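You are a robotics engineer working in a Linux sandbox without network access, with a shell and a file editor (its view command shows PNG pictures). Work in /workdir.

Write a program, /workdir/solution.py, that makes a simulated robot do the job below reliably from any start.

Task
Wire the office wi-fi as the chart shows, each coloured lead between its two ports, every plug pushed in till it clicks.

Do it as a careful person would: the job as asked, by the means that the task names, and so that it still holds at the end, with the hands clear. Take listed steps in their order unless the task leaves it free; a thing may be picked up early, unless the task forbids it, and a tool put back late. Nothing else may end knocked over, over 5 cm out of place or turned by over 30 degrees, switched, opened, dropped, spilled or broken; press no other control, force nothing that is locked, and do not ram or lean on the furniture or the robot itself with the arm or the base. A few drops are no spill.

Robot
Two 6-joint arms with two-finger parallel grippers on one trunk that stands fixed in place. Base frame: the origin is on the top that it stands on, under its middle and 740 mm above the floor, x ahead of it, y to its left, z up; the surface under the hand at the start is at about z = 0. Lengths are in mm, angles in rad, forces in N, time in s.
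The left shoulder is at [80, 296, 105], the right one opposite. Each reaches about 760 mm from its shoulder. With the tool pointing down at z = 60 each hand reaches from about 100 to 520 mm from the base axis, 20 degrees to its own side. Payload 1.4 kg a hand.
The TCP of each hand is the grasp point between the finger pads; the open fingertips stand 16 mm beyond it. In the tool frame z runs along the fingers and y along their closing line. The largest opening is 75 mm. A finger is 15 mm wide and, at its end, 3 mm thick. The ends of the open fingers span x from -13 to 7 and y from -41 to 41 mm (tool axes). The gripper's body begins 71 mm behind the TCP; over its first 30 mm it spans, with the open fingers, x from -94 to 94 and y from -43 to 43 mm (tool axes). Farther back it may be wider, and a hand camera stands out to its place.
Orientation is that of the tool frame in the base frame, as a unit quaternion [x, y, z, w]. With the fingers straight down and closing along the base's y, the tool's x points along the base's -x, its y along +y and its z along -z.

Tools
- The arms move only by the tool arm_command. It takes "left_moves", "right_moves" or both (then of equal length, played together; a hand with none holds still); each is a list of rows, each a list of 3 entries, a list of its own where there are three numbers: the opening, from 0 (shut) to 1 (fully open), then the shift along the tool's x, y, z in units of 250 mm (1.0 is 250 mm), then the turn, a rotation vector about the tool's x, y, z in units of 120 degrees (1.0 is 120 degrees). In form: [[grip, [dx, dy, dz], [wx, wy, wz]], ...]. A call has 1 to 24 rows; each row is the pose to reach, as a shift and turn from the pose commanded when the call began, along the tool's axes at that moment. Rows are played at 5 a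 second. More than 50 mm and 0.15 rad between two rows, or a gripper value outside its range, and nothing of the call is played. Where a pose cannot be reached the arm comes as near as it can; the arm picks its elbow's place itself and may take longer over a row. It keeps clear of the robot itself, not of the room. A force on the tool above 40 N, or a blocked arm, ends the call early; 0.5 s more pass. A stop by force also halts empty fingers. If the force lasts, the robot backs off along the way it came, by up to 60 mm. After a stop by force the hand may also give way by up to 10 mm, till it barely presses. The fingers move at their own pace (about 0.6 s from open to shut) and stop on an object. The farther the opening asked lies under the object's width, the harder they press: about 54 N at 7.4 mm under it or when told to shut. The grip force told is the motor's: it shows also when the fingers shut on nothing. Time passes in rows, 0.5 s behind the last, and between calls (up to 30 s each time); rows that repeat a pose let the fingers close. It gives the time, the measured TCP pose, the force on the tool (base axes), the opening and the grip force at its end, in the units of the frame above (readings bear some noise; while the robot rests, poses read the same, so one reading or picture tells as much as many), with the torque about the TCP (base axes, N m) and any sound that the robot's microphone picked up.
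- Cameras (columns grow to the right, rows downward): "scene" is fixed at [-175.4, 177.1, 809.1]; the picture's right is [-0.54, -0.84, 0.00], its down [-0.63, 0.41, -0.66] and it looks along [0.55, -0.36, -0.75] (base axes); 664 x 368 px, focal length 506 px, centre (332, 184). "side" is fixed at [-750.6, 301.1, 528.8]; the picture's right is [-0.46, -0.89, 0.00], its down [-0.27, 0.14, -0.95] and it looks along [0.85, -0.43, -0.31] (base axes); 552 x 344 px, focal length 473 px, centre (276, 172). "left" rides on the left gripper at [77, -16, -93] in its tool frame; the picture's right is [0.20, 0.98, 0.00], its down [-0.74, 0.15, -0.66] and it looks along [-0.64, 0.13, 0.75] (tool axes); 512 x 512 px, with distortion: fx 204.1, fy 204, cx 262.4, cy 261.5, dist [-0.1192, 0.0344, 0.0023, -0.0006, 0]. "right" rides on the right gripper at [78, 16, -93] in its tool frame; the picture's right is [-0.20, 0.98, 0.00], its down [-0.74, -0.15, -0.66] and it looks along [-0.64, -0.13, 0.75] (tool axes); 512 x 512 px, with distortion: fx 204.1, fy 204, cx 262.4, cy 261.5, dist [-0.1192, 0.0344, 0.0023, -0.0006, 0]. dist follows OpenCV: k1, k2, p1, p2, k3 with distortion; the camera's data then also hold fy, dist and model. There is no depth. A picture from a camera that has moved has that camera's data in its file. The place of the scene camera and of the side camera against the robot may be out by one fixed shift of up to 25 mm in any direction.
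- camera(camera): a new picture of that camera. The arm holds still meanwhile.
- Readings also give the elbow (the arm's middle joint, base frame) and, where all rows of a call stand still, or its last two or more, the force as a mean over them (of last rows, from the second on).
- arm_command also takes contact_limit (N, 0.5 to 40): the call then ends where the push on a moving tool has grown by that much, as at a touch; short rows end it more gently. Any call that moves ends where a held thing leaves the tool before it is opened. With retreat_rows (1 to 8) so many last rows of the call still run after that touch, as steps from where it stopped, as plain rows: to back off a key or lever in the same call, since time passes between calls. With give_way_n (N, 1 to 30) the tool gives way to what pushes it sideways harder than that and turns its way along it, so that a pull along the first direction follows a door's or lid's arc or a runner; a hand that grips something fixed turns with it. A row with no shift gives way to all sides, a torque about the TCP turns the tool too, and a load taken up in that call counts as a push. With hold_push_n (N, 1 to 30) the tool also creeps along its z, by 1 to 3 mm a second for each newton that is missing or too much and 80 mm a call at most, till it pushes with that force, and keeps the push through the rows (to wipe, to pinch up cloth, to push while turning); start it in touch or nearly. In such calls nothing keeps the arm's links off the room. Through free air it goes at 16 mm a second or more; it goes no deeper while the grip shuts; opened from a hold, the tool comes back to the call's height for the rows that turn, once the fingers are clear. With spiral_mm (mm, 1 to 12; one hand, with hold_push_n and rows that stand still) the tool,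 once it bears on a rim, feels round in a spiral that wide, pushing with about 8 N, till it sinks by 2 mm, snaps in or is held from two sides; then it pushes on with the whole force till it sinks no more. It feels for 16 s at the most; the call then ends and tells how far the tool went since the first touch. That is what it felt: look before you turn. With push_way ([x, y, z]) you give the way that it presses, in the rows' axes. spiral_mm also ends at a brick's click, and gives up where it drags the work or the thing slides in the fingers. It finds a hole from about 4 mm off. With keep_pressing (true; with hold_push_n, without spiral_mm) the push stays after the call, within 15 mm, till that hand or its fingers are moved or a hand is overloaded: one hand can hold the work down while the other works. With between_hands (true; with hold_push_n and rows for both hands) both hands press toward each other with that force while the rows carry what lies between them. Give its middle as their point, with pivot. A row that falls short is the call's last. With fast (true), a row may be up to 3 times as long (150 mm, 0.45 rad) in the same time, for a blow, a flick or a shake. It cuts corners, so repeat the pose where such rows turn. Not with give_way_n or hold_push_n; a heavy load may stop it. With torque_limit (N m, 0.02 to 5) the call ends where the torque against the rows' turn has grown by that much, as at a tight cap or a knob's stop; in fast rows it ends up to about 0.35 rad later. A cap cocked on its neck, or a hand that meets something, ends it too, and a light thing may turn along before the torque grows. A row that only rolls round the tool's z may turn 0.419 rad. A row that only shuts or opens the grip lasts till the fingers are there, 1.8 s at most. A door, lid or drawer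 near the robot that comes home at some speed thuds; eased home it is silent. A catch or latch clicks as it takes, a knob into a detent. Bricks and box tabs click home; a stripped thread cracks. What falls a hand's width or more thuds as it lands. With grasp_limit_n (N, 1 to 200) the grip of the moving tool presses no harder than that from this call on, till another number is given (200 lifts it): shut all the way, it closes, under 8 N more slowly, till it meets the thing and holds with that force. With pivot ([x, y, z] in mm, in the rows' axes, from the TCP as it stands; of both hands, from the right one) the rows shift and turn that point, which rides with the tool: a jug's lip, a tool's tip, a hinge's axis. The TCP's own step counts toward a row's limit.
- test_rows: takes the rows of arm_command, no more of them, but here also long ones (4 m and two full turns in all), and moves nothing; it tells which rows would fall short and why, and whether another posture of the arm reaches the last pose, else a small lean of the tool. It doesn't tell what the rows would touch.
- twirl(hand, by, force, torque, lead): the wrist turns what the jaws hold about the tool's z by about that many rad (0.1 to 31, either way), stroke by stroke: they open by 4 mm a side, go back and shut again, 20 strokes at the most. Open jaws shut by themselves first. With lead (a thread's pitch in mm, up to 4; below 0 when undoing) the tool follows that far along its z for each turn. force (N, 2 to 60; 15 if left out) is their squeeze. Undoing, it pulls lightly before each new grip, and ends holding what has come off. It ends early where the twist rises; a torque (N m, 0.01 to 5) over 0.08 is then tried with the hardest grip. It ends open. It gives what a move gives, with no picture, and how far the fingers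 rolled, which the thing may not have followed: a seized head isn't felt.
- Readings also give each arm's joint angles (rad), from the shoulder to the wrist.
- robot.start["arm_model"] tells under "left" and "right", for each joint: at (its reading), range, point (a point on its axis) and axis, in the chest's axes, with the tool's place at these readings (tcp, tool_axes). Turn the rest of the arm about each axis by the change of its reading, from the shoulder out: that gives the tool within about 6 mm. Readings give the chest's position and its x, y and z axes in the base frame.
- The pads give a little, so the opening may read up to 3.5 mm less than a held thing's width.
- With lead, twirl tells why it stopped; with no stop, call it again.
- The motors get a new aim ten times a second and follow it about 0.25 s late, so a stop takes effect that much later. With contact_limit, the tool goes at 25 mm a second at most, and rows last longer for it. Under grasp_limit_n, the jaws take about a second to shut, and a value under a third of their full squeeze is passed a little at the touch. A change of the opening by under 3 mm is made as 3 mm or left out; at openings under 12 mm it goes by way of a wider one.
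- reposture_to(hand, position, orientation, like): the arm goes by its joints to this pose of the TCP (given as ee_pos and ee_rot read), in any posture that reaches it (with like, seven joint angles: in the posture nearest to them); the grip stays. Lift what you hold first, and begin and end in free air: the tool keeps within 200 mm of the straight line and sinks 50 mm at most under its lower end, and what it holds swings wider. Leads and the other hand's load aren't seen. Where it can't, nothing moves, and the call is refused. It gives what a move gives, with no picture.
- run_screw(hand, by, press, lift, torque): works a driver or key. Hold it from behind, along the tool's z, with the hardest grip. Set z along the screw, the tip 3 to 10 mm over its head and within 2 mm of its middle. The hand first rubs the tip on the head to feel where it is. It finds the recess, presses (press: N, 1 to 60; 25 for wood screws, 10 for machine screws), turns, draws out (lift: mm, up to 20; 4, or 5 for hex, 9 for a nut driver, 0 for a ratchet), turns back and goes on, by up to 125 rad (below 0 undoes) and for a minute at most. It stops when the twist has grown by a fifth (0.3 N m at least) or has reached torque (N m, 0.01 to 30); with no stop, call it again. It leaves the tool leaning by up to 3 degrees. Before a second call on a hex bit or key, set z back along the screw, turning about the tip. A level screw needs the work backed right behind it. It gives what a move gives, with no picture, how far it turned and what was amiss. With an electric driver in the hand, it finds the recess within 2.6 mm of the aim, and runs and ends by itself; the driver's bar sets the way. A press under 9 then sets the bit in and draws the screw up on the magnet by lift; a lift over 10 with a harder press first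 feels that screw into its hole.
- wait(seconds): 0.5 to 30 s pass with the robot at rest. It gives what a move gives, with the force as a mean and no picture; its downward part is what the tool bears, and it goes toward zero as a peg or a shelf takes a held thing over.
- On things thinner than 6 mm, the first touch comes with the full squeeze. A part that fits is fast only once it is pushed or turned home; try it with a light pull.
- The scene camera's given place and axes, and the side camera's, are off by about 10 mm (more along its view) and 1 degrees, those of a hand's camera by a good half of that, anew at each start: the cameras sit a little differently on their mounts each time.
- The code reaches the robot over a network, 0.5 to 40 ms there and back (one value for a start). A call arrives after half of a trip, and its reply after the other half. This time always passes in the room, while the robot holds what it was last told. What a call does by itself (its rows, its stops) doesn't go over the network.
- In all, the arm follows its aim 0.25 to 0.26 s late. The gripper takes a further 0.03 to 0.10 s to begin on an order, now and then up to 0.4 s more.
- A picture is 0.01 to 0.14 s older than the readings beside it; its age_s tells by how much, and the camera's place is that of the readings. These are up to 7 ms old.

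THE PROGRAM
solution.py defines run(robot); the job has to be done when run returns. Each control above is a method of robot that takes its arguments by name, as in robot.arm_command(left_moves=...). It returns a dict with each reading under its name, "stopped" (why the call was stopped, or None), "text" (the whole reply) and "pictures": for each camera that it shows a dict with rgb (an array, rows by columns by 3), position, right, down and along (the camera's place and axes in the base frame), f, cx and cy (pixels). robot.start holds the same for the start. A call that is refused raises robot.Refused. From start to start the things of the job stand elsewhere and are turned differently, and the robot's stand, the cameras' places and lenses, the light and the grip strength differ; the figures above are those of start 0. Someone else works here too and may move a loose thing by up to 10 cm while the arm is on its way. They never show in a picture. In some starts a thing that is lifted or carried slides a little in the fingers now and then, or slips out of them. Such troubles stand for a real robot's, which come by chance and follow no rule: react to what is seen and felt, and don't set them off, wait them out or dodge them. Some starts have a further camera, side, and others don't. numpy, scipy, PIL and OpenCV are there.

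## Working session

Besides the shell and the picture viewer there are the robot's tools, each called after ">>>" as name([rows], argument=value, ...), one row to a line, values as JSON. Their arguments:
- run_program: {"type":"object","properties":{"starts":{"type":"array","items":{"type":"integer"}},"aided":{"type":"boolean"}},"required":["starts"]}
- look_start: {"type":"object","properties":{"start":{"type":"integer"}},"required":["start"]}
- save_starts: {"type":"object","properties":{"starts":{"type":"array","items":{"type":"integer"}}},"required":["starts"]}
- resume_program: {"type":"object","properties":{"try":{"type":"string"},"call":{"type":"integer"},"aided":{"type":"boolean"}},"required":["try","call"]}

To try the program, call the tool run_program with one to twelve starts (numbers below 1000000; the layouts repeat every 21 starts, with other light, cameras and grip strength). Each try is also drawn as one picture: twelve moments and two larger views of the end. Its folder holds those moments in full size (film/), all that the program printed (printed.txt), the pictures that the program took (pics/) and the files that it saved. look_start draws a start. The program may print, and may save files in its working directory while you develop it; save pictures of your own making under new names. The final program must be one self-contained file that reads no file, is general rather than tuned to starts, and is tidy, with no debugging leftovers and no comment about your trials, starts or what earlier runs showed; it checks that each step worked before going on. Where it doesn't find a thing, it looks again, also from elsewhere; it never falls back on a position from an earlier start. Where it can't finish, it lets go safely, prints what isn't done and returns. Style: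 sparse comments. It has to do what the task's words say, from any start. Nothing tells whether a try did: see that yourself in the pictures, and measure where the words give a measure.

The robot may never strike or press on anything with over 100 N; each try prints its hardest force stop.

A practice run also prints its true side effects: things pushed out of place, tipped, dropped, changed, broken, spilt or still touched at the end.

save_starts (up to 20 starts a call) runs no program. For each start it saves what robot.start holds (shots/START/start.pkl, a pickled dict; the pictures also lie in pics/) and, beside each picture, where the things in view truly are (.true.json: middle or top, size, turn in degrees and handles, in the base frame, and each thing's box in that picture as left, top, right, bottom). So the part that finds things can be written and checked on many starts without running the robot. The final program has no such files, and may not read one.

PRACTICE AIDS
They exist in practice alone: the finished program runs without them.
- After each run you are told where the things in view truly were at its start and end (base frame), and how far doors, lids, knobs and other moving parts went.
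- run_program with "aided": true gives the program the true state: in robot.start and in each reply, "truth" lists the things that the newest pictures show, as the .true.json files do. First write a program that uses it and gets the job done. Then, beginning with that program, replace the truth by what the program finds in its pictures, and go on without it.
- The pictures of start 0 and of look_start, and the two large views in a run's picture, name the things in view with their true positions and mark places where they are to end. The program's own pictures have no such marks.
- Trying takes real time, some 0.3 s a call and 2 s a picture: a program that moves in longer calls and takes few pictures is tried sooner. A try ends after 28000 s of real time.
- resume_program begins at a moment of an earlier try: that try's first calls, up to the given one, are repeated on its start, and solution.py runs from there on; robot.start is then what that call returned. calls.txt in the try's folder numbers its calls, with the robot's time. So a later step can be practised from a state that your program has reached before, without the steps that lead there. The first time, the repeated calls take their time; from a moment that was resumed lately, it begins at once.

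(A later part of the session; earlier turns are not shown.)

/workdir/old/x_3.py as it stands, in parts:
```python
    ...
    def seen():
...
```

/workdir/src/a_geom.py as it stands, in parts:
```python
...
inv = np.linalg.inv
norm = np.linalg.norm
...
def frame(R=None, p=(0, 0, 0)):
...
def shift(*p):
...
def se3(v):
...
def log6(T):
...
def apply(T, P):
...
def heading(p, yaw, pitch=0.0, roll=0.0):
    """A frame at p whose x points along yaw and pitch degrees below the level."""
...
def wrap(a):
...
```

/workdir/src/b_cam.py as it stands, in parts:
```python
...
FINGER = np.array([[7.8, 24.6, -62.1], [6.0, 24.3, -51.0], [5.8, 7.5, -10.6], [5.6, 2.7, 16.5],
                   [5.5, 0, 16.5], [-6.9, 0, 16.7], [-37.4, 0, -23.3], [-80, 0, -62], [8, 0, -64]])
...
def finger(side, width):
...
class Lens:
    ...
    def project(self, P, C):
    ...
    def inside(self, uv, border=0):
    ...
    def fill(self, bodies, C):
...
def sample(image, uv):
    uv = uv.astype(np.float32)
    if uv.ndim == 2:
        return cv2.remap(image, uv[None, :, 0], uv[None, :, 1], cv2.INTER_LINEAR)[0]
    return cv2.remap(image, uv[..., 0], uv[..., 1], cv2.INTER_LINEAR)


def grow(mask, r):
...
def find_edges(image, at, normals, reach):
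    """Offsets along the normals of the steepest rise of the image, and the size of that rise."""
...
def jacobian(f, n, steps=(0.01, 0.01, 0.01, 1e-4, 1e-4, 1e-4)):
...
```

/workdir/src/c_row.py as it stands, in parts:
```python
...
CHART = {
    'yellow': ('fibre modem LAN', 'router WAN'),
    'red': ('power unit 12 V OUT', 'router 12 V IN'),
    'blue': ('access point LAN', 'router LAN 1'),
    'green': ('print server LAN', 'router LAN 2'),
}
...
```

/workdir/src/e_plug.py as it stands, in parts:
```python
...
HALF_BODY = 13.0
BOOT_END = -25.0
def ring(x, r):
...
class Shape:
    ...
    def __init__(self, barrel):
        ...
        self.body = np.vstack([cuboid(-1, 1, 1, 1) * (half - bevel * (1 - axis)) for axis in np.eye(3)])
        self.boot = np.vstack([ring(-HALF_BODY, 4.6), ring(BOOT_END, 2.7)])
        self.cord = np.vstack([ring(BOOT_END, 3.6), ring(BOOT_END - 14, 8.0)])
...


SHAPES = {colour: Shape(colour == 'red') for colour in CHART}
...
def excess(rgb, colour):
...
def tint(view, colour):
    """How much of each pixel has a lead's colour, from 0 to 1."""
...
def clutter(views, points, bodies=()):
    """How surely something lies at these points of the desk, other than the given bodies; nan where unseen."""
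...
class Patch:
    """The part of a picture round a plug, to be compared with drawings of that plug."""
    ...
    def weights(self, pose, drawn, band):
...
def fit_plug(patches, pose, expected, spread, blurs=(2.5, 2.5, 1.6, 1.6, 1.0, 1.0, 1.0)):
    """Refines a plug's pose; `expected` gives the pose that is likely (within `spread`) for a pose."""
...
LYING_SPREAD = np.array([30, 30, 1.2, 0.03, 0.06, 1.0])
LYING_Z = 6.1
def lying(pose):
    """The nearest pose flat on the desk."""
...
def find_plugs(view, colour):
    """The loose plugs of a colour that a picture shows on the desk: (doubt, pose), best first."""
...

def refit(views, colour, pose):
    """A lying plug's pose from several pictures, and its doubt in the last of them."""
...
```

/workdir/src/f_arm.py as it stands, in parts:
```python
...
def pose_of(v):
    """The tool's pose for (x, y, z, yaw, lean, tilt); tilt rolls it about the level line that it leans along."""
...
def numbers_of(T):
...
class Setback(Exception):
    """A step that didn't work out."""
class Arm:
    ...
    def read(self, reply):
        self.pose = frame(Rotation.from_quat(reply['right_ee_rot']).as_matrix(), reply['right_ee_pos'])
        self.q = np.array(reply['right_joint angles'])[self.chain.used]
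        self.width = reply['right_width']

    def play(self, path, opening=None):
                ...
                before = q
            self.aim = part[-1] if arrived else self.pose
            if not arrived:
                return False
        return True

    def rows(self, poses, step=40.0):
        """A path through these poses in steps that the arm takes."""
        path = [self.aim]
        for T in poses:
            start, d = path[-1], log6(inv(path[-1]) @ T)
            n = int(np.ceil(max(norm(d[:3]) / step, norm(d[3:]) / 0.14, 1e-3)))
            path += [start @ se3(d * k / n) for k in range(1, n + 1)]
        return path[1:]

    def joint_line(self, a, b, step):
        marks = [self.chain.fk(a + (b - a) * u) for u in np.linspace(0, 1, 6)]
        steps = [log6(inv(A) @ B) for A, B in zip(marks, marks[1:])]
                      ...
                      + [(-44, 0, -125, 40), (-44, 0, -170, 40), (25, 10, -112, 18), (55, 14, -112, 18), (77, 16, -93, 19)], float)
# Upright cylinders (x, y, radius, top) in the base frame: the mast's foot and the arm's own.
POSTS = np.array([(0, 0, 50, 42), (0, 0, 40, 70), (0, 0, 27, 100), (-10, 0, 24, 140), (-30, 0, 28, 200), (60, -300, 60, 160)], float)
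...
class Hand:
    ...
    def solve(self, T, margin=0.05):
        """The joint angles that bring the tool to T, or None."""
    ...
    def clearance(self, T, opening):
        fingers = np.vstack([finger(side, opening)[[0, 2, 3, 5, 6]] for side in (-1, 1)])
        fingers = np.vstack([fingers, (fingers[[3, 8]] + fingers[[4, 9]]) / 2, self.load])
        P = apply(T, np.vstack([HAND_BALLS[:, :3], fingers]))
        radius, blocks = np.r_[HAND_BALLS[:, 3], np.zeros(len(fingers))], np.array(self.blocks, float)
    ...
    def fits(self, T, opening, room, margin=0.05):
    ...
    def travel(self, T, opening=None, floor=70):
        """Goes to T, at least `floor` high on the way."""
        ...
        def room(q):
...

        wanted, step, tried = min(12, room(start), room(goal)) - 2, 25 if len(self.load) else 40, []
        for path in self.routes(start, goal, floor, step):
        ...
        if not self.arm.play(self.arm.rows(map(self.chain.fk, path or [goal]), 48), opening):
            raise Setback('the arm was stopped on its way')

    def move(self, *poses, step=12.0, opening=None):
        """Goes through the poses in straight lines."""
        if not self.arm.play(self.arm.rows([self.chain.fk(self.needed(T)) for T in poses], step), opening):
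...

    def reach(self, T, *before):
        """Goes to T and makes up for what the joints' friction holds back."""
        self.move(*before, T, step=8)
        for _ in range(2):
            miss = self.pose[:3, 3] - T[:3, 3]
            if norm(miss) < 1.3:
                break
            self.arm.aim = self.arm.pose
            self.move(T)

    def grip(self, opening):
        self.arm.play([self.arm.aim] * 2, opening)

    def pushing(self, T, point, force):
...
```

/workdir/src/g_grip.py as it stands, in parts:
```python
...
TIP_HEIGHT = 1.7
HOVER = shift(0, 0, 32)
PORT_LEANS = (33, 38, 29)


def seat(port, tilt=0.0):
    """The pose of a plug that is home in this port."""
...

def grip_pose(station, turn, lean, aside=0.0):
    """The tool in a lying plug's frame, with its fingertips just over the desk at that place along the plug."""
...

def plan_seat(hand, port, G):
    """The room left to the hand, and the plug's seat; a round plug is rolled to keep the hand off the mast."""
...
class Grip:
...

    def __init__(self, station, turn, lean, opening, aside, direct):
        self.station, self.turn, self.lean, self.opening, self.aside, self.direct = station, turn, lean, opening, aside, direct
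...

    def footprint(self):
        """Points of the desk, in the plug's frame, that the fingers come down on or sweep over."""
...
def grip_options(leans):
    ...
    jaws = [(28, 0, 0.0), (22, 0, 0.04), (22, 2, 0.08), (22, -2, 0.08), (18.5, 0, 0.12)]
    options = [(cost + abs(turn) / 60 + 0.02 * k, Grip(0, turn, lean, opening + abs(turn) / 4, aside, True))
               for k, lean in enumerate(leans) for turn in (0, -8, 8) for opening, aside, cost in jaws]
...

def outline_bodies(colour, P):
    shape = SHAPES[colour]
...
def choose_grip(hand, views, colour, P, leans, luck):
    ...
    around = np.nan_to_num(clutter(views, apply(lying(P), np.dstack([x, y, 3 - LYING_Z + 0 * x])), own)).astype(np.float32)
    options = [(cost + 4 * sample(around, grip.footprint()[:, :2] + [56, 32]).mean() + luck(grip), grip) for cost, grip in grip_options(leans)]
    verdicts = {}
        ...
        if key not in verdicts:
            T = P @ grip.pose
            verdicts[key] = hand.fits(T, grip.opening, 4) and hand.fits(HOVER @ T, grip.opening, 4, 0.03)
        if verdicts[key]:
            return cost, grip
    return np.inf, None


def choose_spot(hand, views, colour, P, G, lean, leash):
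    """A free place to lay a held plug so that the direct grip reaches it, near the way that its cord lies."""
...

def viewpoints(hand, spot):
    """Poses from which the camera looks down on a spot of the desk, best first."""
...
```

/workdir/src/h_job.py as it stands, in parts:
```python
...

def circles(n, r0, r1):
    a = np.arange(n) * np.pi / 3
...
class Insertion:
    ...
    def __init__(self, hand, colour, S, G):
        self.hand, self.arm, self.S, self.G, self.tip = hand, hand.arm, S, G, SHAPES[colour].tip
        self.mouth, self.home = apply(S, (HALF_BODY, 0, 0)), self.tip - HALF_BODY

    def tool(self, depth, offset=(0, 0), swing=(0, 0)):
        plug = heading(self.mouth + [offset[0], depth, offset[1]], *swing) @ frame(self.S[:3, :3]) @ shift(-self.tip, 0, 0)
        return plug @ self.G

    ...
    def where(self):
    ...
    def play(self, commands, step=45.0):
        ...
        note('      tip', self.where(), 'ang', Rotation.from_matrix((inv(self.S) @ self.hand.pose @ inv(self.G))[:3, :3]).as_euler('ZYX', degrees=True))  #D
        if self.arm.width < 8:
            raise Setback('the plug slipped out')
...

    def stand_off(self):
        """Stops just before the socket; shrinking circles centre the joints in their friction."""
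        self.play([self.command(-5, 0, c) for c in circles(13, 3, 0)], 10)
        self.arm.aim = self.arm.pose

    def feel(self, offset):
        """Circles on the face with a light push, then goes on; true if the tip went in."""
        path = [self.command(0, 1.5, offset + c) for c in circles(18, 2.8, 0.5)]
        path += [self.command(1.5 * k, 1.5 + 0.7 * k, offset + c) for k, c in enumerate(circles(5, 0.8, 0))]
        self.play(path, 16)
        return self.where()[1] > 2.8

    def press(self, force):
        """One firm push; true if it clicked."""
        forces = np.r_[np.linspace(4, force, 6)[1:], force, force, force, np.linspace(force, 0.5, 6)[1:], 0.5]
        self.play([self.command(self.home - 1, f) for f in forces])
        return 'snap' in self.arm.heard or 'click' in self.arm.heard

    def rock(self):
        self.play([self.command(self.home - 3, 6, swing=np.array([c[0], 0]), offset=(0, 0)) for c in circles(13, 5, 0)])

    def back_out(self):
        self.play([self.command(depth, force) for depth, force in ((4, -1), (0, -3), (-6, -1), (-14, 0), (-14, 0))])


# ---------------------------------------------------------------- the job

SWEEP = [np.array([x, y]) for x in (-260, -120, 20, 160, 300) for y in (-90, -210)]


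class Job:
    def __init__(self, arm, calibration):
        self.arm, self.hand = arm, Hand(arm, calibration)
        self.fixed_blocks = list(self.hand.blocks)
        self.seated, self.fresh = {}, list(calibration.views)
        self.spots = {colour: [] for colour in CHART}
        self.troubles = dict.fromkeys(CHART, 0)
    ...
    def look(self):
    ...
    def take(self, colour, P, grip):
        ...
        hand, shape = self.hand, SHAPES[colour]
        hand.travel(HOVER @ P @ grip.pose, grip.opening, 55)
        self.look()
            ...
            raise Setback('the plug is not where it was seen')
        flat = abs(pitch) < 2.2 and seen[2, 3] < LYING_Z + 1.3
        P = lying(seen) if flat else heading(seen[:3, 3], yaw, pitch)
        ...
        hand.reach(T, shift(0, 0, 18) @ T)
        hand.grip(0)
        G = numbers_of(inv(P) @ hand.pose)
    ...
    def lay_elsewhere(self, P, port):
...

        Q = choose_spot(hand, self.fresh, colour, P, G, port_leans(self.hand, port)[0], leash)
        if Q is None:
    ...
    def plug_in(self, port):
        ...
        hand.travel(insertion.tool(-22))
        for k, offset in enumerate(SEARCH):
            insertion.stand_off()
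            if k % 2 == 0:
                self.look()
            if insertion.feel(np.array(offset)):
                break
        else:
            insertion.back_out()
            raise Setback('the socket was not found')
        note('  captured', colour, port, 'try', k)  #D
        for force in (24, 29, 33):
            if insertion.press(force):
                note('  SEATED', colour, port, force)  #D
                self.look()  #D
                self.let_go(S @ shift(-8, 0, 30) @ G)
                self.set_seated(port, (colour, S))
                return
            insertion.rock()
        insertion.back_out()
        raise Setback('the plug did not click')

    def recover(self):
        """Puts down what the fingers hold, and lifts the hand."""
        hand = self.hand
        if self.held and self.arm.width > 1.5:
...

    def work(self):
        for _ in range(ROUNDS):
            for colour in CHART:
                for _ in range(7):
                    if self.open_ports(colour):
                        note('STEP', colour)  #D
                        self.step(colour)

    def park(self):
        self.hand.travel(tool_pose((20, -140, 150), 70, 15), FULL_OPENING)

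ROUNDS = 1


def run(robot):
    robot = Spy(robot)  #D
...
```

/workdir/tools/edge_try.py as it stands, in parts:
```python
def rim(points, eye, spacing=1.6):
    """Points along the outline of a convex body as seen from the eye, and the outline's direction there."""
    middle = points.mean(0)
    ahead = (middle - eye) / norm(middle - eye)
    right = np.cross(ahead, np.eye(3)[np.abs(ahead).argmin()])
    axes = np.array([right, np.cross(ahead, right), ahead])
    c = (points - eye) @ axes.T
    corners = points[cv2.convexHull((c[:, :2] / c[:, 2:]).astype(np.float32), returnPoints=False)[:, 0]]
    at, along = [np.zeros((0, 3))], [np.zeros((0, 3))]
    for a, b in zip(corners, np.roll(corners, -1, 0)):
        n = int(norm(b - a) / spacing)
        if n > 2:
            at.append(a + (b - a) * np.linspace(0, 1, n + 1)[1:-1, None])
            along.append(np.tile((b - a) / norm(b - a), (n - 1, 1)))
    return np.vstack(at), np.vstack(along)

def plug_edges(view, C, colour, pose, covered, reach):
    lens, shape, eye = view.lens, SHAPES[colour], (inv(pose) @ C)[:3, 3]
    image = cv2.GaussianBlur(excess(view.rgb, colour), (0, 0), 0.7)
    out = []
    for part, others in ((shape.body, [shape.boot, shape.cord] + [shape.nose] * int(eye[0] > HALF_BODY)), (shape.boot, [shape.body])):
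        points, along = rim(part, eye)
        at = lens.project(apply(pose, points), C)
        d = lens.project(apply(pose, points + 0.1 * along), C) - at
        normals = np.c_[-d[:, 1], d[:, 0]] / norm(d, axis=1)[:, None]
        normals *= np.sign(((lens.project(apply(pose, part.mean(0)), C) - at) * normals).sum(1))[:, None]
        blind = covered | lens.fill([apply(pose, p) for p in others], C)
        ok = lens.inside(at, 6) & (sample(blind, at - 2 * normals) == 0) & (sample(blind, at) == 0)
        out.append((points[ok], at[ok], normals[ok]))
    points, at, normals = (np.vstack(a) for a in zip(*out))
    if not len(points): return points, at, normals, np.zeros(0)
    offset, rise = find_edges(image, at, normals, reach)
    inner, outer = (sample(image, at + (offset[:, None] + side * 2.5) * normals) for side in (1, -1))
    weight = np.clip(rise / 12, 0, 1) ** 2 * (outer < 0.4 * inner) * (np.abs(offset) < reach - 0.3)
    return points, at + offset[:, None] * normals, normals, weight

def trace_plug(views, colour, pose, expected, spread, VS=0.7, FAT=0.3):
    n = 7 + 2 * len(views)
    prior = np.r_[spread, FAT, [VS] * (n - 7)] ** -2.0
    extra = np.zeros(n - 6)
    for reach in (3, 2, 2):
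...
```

```bash
cd /workdir; cat > tools/ed.py <<'E'
def edit(path, *pairs):
    p='/workdir/src/'+path; s=open(p).read()
    for a,b in zip(pairs[::2],pairs[1::2]):
        if isinstance(a,tuple):
            i=s.index(a[0]); j=s.index(a[1],i) if a[1] else len(s); s=s[:i]+b+s[j:]
        else:
            assert s.count(a)>=1,(path,a); s=s.replace(a,b)
    open(p,'w').write(s)
E
cd tools; python - <<'E'
from ed import edit
edit('e_plug.py',
"ring(BOOT_END, 2.7)])","ring(BOOT_END, 2.7 if barrel else 3.0)])",
('def refit(',None),'''def rim(points, eye, spacing=1.6):
    """Points along the outline of a convex body as seen from the eye, and the outline's direction there."""
    ahead = points.mean(0) - eye
    right = np.cross(ahead, np.eye(3)[np.abs(ahead).argmin()])
    c = (points - eye) @ np.array([right, np.cross(ahead, right), ahead]).T
    corners = points[cv2.convexHull((c[:, :2] / c[:, 2:]).astype(np.float32), returnPoints=False)[:, 0]]
    at, along = [np.zeros((0, 3))], [np.zeros((0, 3))]
    for a, b in zip(corners, np.roll(corners, -1, 0)):
        n = int(norm(b - a) / spacing)
        if n > 2:
            at.append(a + (b - a) * np.linspace(0, 1, n + 1)[1:-1, None])
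            along.append(np.tile((b - a) / norm(b - a), (n - 1, 1)))
    return np.vstack(at), np.vstack(along)


def plug_edges(view, colour, pose, reach):
    """Points on a plug's outline, the pixels where its colour ends near them, the inward normals and weights."""
    lens, C, shape, eye = view.lens, view.C, SHAPES[colour], (inv(pose) @ view.C)[:3, 3]
    covered = grow(view.hidden | np.any([tint(view, other) > 0.6 for other in CHART if other != colour], 0), 1)
    parts = []
    for part, others in ((shape.body, [shape.boot, shape.cord] + [shape.nose] * int(eye[0] > HALF_BODY)), (shape.boot, [shape.body])):
        points, along = rim(part, eye)
        at = lens.project(apply(pose, points), C)
        d = lens.project(apply(pose, points + 0.1 * along), C) - at
        normals = np.c_[-d[:, 1], d[:, 0]] / norm(d, axis=1)[:, None]
        normals *= np.sign(((lens.project(apply(pose, part.mean(0)), C) - at) * normals).sum(1))[:, None]
        blind = covered | lens.fill([apply(pose, p) for p in others], C)
        free = lens.inside(at, 6) & (sample(blind, at - 2 * normals) == 0) & (sample(blind, at) == 0)
        parts.append((points[free], at[free], normals[free]))
    points, at, normals = map(np.vstack, zip(*parts))
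    image = cv2.GaussianBlur(excess(view.rgb, colour), (0, 0), 0.7)
    offset, rise = find_edges(image, at, normals, reach)
    at = at + offset[:, None] * normals
    alone = sample(image, at - 2.5 * normals) < 0.4 * sample(image, at + 2.5 * normals)
    return points, at, normals, np.clip(rise / 12, 0, 1) ** 2 * alone * (np.abs(offset) < reach - 0.3)


def trace_plug(views, colour, pose):
    """Fits a lying plug to its edges. Each picture may be shifted a little, and all edges blurred in or out."""
    n = 7 + 2 * len(views)
    prior, extra = np.r_[30, 30, 2.0, 0.04, 0.2, 1.0, 0.3, [0.7] * (n - 7)] ** -2.0, np.zeros(n - 6)
    for reach in (3, 2, 2):
        edges = [plug_edges(view, colour, pose, reach) for view in views]
        for _ in range(3):
            H, g = np.diag(prior), prior * np.r_[log6(inv(lying(pose)) @ pose), extra]
            for k, (view, (points, at, normals, weight)) in enumerate(zip(views, edges)):
                J = np.zeros((len(points), n))
                r, J[:, :6] = jacobian(lambda v: ((view.lens.project(apply(pose @ se3(v), points), view.C) - at) * normals).sum(1), 6)
                J[:, 6], J[:, 7 + 2 * k:9 + 2 * k] = 1, normals
                r = r + J[:, 6:] @ extra
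                w = weight / (0.35 ** 2 + r * r) / 2
                H, g = H + J.T @ (J * w[:, None]), g + J.T @ (w * r)
            step = -np.linalg.solve(H, g)
            pose, extra = pose @ se3(step[:6]), extra + step[6:]
    return pose


def refit(views, colour, pose):
    """A lying plug's pose from several pictures, and its doubt in the last of them."""
    patches = [Patch(view, colour, pose, 12) for view in views]
    if not patches[-1].usable:
        return pose, 1.0
    patches = [patch for patch in patches if patch.usable]
    pose = fit_plug(patches, pose, lying, LYING_SPREAD)
    doubt = patches[-1].doubt(pose)
    return pose if doubt > 0.5 else trace_plug([patch.view for patch in patches], colour, pose), doubt
''')
edit('b_cam.py',"""    uv = uv.astype(np.float32)
""","""    uv = uv.astype(np.float32)
    if not uv.size:
        return np.zeros(uv.shape[:-1])
""")
edit('f_arm.py',
"""            self.aim = part[-1] if arrived else self.pose
            if not arrived:
                return False
        return True
""","""            self.aim = part[-1]
            if not arrived:
                self.regain()
                return False
        return True

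    def regain(self):
        \"\"\"After a stop the command isn't known exactly; this sets it to where the arm stands.\"\"\"
        self.aim = self.pose
        try:
            self.read(self.robot.reposture_to(hand='right', position=self.aim[:3, 3].tolist(), like=self.joints,
                                              orientation=Rotation.from_matrix(self.aim[:3, :3]).as_quat().tolist()))
        except self.robot.Refused as refusal:
            note('REFUSED', refusal)  #D
            pass
""",
"""        self.q = np.array(reply['right_joint angles'])[self.chain.used]
        self.width = reply['right_width']
""","""        self.joints, self.width = list(reply['right_joint angles']), reply['right_width']
        self.q = np.array(self.joints)[self.chain.used]
""",
"""        fingers = np.vstack([finger(side, opening)[[0, 2, 3, 5, 6]] for side in (-1, 1)])
        fingers = np.vstack([fingers, (fingers[[3, 8]] + fingers[[4, 9]]) / 2, self.load])
""","""        fingers = np.vstack([FINGER_POINTS * [1, side, 1] + [0, side * opening / 2, 0] for side in (-1, 1)] + [self.load])
""",
"""# Upright cylinders""","""FINGER_POINTS = np.vstack([np.linspace(a, b, n) for a, b, n in (
    (FINGER[3], FINGER[2], 3), (FINGER[2], FINGER[1], 9), (FINGER[5], FINGER[6], 7), (FINGER[0], (-70, 24.6, -62), 4),
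    (FINGER[6], (-70, 24.6, -62), 7))])
# Upright cylinders""",
"""        wanted, step, tried""","""        if room(goal) < 0:
            raise Setback('no room for the hand')
        wanted, step, tried""",
("    def reach(self","    def grip(self"),'''    def reach(self, T, *before):
        """Goes to T and makes up for what the joints' friction holds back; how far off it stays."""
        self.move(*before, T, step=8)
        extra = np.zeros(3)
        for _ in range(2):
            miss = self.pose[:3, 3] - T[:3, 3]
            if not 1.3 < norm(miss) < 7:
                break
            extra = np.clip(extra - miss, -4, 4)
            self.move(shift(*extra) @ T)
        return norm(self.pose[:3, 3] - T[:3, 3])

''',
"""            raise Setback('the arm was stopped on its way')
""","""            raise Setback('the arm was stopped on its way')
        if norm(self.arm.pose[:3, 3] - self.arm.aim[:3, 3]) > 7:
            note('  OFF', log6(inv(self.arm.aim) @ self.arm.pose))  #D
""")
edit('g_grip.py',
("def grip_pose(","def plan_seat"),'''def grip_pose(station, turn, lean, aside=0.0, tilt=0.0, opening=0.0):
    """The tool in a lying plug's frame, with its fingertips just over the desk at that place along the plug."""
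    G = pose_of((0, 0, 0, turn, lean, tilt))
    tips = apply(G, np.vstack([finger(side, opening)[4:6] for side in (-1, 1)]))
    return shift(station - tips[:, 0].mean(), aside - tips[:, 1].mean(), TIP_HEIGHT - LYING_Z - tips[:, 2].min()) @ G


''',
("    def __init__(self, station","    def footprint"),'''    def __init__(self, direct, station, turn, lean, tilt, opening, aside):
        self.direct, self.station, self.turn, self.lean, self.tilt, self.opening, self.aside = direct, station, turn, lean, tilt, opening, aside

    @property
    def pose(self):
        return grip_pose(self.station, self.turn, self.lean, self.aside, self.tilt, self.opening)

''',
("    options = [(cost + abs(turn) / 60","def outline_bodies"),'''    options = [(cost + abs(turn) / 100 + 0.02 * k + abs(tilt) / 40, Grip(True, 0, turn, lean, tilt, opening + abs(turn) / 2.2, aside))
               for k, lean in enumerate(leans) for turn in range(-24, 25, 8) for tilt in (0, -10, 10) for opening, aside, cost in jaws]
    for station, effort in ((0, 0.4), (19, 0.55), (-21, 0.6), (-36, 0.7)):
        for turn, lean in ((180, -15), (180, 0), (180, 20), (0, 0), (0, -15), (0, 20), (0, 35)):
            options += [(effort + cost + abs(lean + 15) / 1000 + abs(tilt) / 60, Grip(False, station, turn, lean, tilt, opening, aside))
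                        for tilt in (0, -10, 10, -20, 20) for opening, aside, cost in jaws if opening * abs(tilt) < 400]
    return options


def grip_fits(hand, P, grip):
    T = P @ grip.pose
    return hand.fits(T, grip.opening, 4) and hand.fits(HOVER @ T, grip.opening, 4, 0.03)


''',
("    options = [(cost + 4 * sample","def choose_spot"),'''    options, crowding = [], {}
    for cost, grip in grip_options(leans):
        key = grip.station, grip.turn % 180, grip.opening, grip.aside
        if key not in crowding:
            crowding[key] = sample(around, grip.footprint()[:, :2] + [56, 32]).mean()
        options.append((cost + 4 * crowding[key] + luck(grip), grip))
    reachable = {}
    for cost, grip in sorted(options, key=first):
        key = grip.station, grip.turn, grip.lean, grip.tilt
        if key not in reachable:
            reachable[key] = hand.solve(lying(P) @ grip.pose) is not None
        if reachable[key] and grip_fits(hand, lying(P), grip):
            return cost, grip
    return np.inf, None


''',
("def choose_spot","def viewpoints"),'''def choose_spot(hand, views, P, G, lean, leash):
    """A free place to lay a held plug so that a direct grip reaches it once its cord has sprung back."""
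    res, corner = 2.5, P[:2, 3] - 220
    x, y = np.meshgrid(*(corner[:, None] + np.arange(0, 440, res)))
    points = np.dstack([x, y, 3 + 0 * x])
    taken = np.nan_to_num(clutter(views, points), nan=0.1)
    local = apply(inv(lying(P)), points)
    taken[(local[..., 0] > -90) & (local[..., 0] < 30) & (np.abs(local[..., 1]) < 13)] = 0
    taken[(y > -28) | (y < -300) | (np.abs(x - 30) > 330)] = 1
    taken = cv2.GaussianBlur(taken.astype(np.float32), (0, 0), 9 / res)

    def covered(middles, yaws):
        ahead = np.c_[np.cos(np.radians(yaws)), np.sin(np.radians(yaws))]
        return sum(w * sample(taken, (middles + ahead * d - corner) / res) for d, w in ((26, 0.7), (12, 1), (0, 1.5), (-15, 1))), ahead

    dx, dy, twist = (a.ravel() for a in np.meshgrid(np.arange(-135, 136, 15), np.arange(-135, 136, 15), np.arange(-75, 76, 15)))
    spots = P[:2, 3] + np.c_[dx, dy]
    leg = spots - apply(lying(P), (-LEG, 0, 0))[:2]
    along, stretch, azimuth = np.degrees(np.arctan2(leg[:, 1], leg[:, 0])), norm(leg, axis=1) - LEG, hand.azimuth(spots)
    laid, rests = along + twist, along + KEPT_TWIST * twist
    crowding, ahead = covered(spots, laid)
    ends = spots + 0.4 * np.c_[ahead[:, 1], -ahead[:, 0]] * (laid - rests)[:, None]
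    swing = wrap(rests - azimuth)
    costs = (crowding + 2 * covered(ends, rests)[0] + np.hypot(dx, dy) / 400 + np.maximum(-stretch, 0) / 80
             + np.abs(twist) / 400 + np.maximum(np.abs(swing) - 85, 0) / 30)
    costs[(np.abs(wrap(laid - azimuth + numbers_of(G)[3])) > 135) | ~leash(spots)] = np.inf
    direct = grip_pose(0, 0, lean)
    for k in np.argsort(costs)[:400]:
        Q = heading((*spots[k], LYING_Z), laid[k])
        later = heading((*ends[k], LYING_Z), azimuth[k] + np.clip(swing[k], -90, 90)) @ direct
        if (np.isfinite(costs[k]) and hand.fits(Q @ G, 26, 8) and hand.fits(HOVER @ Q @ G, 26, 8, 0.03)
                and hand.fits(later, 28, 8) and hand.fits(HOVER @ later, 28, 8)):
            note('  spot', spots[k], 'yaw', round(laid[k]), 'swing', round(swing[k]), 'rests', round(rests[k]), 'cost', round(costs[k], 2))  #D
            return Q
    return None


''',
"PORT_LEANS = (33, 38, 29)\n","""PORT_LEANS = (33, 38, 29)
# A laid plug lines up with so much of its cord, but for a share of the twist that it was given.
LEG, KEPT_TWIST = 160.0, 0.35
""")
edit('h_job.py',
("    def stand_off(self)","# ---------------------------------------------------------------- the job"),'''    def stand_off(self):
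        """Stops just before the socket; shrinking circles centre the joints in their friction."""
        for _ in range(3):
            self.play([self.command(-5, 0, c) for c in circles(13, 3, 0)], 10)
            miss, self.arm.aim = norm(self.arm.pose[:3, 3] - self.arm.aim[:3, 3]), self.arm.pose
            if miss < 2.5:
                break

    def feel(self, offset):
        """Circles on the face with a light push, then pushes on; true if the tip went in."""
        path = [self.command(0, 1.5, offset + c) for c in circles(15, 2.8, 0.5)]
        path += [self.command(depth, force, offset) for depth, force in ((2, 2.5), (4, 4), (6, 7), (7, 10), (7, 10), (7, 5), (7, 0.5), (7, 0.3))]
        self.play(path, 45)
        return self.entered()

    def entered(self):
        return self.where()[1] > 3.8

    def press(self, force, swing):
        """One firm push; true if it clicked."""
        forces = np.r_[np.linspace(2, force, 6), force, np.linspace(force, 0.5, 6)[1:], 0.3]
        self.play([self.command(self.home - 2, f, swing=swing) for f in forces], 48)
        return 'snap' in self.arm.heard or 'click' in self.arm.heard

    def back_out(self):
        """Draws the plug out; false if it holds."""
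        for force in (2, 6, 11):
            depth = self.where()[1]
            pull = [self.command(depth - 2, -force, swing=c) for c in circles(7, 2, 0)] if depth > 2 else []
            self.play(pull + [self.command(min(depth, 2) - 10, 0)] * 2, 30)
            if self.where()[1] < 0:
                return True
        return False


''',
"""def circles(""","""# The pushes that follow one another till the plug clicks: force, and its swing sideways and nose down in degrees.
PUSHES = [(24, (0, 0)), (26, (0, 3.5)), (26, (0, -3.5)), (27, (3, 0)), (27, (-3, 0)), (28, (0, 7)), (28, (0, -7))]


def circles(""",
"plug = heading(self.mouth + [offset[0], depth, offset[1]], *swing) @ frame(self.S[:3, :3]) @ shift(-self.tip, 0, 0)\n        return plug @ self.G",
"tip = heading(self.mouth + [offset[0], depth, offset[1]], swing[0], 0, -swing[1])\n        return tip @ frame(self.S[:3, :3]) @ shift(-self.tip, 0, 0) @ self.G",
"hand.travel(HOVER @ P @ grip.pose, grip.opening, 55)","hand.travel(HOVER @ lying(P) @ grip.pose, grip.opening, 55)",
"flat = abs(pitch) < 2.2 and seen[2, 3] < LYING_Z + 1.3","flat = abs(pitch) < 2.6 and seen[2, 3] < LYING_Z + 1.3",
("        T = P @ grip.pose\n        T[2, 3]","        hand.grip(0)"),'''        T = P @ grip.pose
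        T[2, 3] += max(TIP_HEIGHT - 0.5 - apply(T, FINGER[4:6])[:, 2].min(), 0)
        if not hand.fits(T, grip.opening, 1, 0.0):
            raise Setback('no room for the hand at the plug')
        if hand.reach(T, shift(0, 0, 18) @ T) > 7:
            raise Setback('the fingers met something on their way down')
''',
"choose_spot(hand, self.fresh, colour, P, G","choose_spot(hand, self.fresh, P, G",
("        for k, offset in enumerate(SEARCH):","    def recover("),'''        for k, offset in enumerate(SEARCH):
            insertion.stand_off()
            if k % 2 == 0:
                self.look()
            if not insertion.feel(np.array(offset)):
                continue
            note('  captured', colour, port, 'try', k)  #D
            for force, swing in PUSHES:
                if insertion.clicked or insertion.press(force, swing):
                    note('  SEATED', colour, port, force, swing)  #D
                    self.look()  #D
                    self.let_go(S @ shift(-8, 0, 30) @ G)
                    self.set_seated(port, (colour, S))
                    return
                if not insertion.entered():
                    break
            else:
                self.look()  #D
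                insertion.back_out()
                raise Setback('the plug did not click')
        insertion.back_out()
        raise Setback('the socket was not found')

''',
"        return 'snap' in self.arm.heard or 'click' in self.arm.heard\n","        return self.clicked\n",
"        if self.arm.width < 8:","        self.clicked |= 'snap' in self.arm.heard or 'click' in self.arm.heard\n        if self.arm.width < 8:",
"        self.mouth, self.home = apply(S, (HALF_BODY, 0, 0)), self.tip - HALF_BODY\n","        self.mouth, self.home, self.clicked = apply(S, (HALF_BODY, 0, 0)), self.tip - HALF_BODY, False\n",
("    def work(self)","    def park"),'''    def work(self):
        for _ in range(ROUNDS):
            for colour, left in ORDER:
                for _ in range(4):
                    if len(self.open_ports(colour)) > left:
                        note('STEP', colour)  #D
                        self.step(colour)

''',
"ROUNDS = 1\n","""ROUNDS = 1
# The lead, and how many of its plugs are left loose: a cord to the router comes late, as it hangs over the others' plugs.
ORDER = [('yellow', 1), ('red', 1), ('yellow', 0), ('red', 0), ('green', 1), ('blue', 0), ('green', 0)]
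""")
E
cat > t5.py <<'E'
from lib import *
VERBOSE=True
LOG,cal,V=loadrun('010_start1'); hand=fakehand(cal)
for i,c in ((25,'blue'),(42,'green')):
  vs=[V[i]]
  for d,P in find_plugs(vs[0],c):
    t=time.time(); cost,g=choose_grip(hand,vs,c,P,[33,38,29],lambda g:0); print(P[:3,3],euler(P),cost,vars(g),round(time.time()-t,2))
    if not g.direct: t=time.time(); choose_spot(hand,vs,P,g.pose,33,lambda s:np.ones(len(s),bool)); print(round(time.time()-t,2))
print(refit([V[25],V[26]],'blue',find_plugs(V[25],'blue')[1][1]))
ins=Insertion(hand,'blue',seat('router WAN'),grip_pose(0,0,33)); print(numbers_of(ins.tool(0,(0,0),(0,4))),numbers_of(ins.tool(0,(0,0),(3,0))))
E
python t5.py; cd ..; tools/build.sh z_dev.py
```

```text
[ 90.02 -62.23   5.5 ] [-169.59    7.04   -4.89] 0.41500708 {'direct': False, 'station': 0, 'turn': 180, 'lean': 0, 'tilt': 0, 'opening': 28, 'aside': 0} 0.09
0.02
[ 81.9  -24.72   5.31] [-169.66    2.73   -9.54] 0.62166667 {'direct': False, 'station': 0, 'turn': 180, 'lean': 0, 'tilt': 10, 'opening': 22, 'aside': 0} 0.21
0.02
[ 111.29 -145.38    6.69] [154.39   4.36 -10.27] 0.1645802 {'direct': True, 'station': 0, 'turn': -16, 'lean': 33, 'tilt': 0, 'opening': 35.27272727272727, 'aside': 0} 0.04
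[ 102.97 -180.32    7.29] [162.97   4.91  -7.19] 0.4 {'direct': False, 'station': 0, 'turn': 180, 'lean': -15, 'tilt': 0, 'opening': 28, 'aside': 0} 0.09
0.02
(array([[ -0.98,   0.19,  -0.03,  81.93],
       [ -0.19,  -0.98,  -0.07, -24.96],
       [ -0.05,  -0.07,   1.  ,   6.13],
       [  0.  ,   0.  ,   0.  ,   1.  ]]), np.float64(0.05187768138556373))
[-27.   -34.67  52.89  90.    29.    -0.  ] [-25.14 -35.58  50.43  93.    33.     0.  ]
built 1605
```

```bash
cd /workdir; ls; ls src tools runs | head -120; wc -l src/*
```

```text
__pycache__
old
pics
runs
shots
solution.py
src
start0
tools
view
runs:
003_start0
004_start0
004_start12
004_start19
005_start0
006_start0
007_start0
008_start0
009_start0
010_start0
010_start1
010_start2

src:
a_geom.py
b_cam.py
c_row.py
d_calib.py
e_plug.py
f_arm.py
g_grip.py
h_job.py
z_dev.py

tools:
build.sh
com.py
ed.py
edge_try.py
ev.sh
fing.py
ins.py
lay.py
lib.py
mont.py
nt.sh
ortho.py
ortho2.py
ortho3.py
ortho4.py
sfm.py
t1.py
t2.py
t3.py
t4.py
t5.py
t6.py
t_acq.py
t_cal.py
t_desk.py
t_model.py
t_model2.py
t_plug.py
  131 src/a_geom.py
  124 src/b_cam.py
  160 src/c_row.py
  161 src/d_calib.py
  249 src/e_plug.py
  266 src/f_arm.py
  149 src/g_grip.py
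  336 src/h_job.py
   29 src/z_dev.py
 1605 total
```

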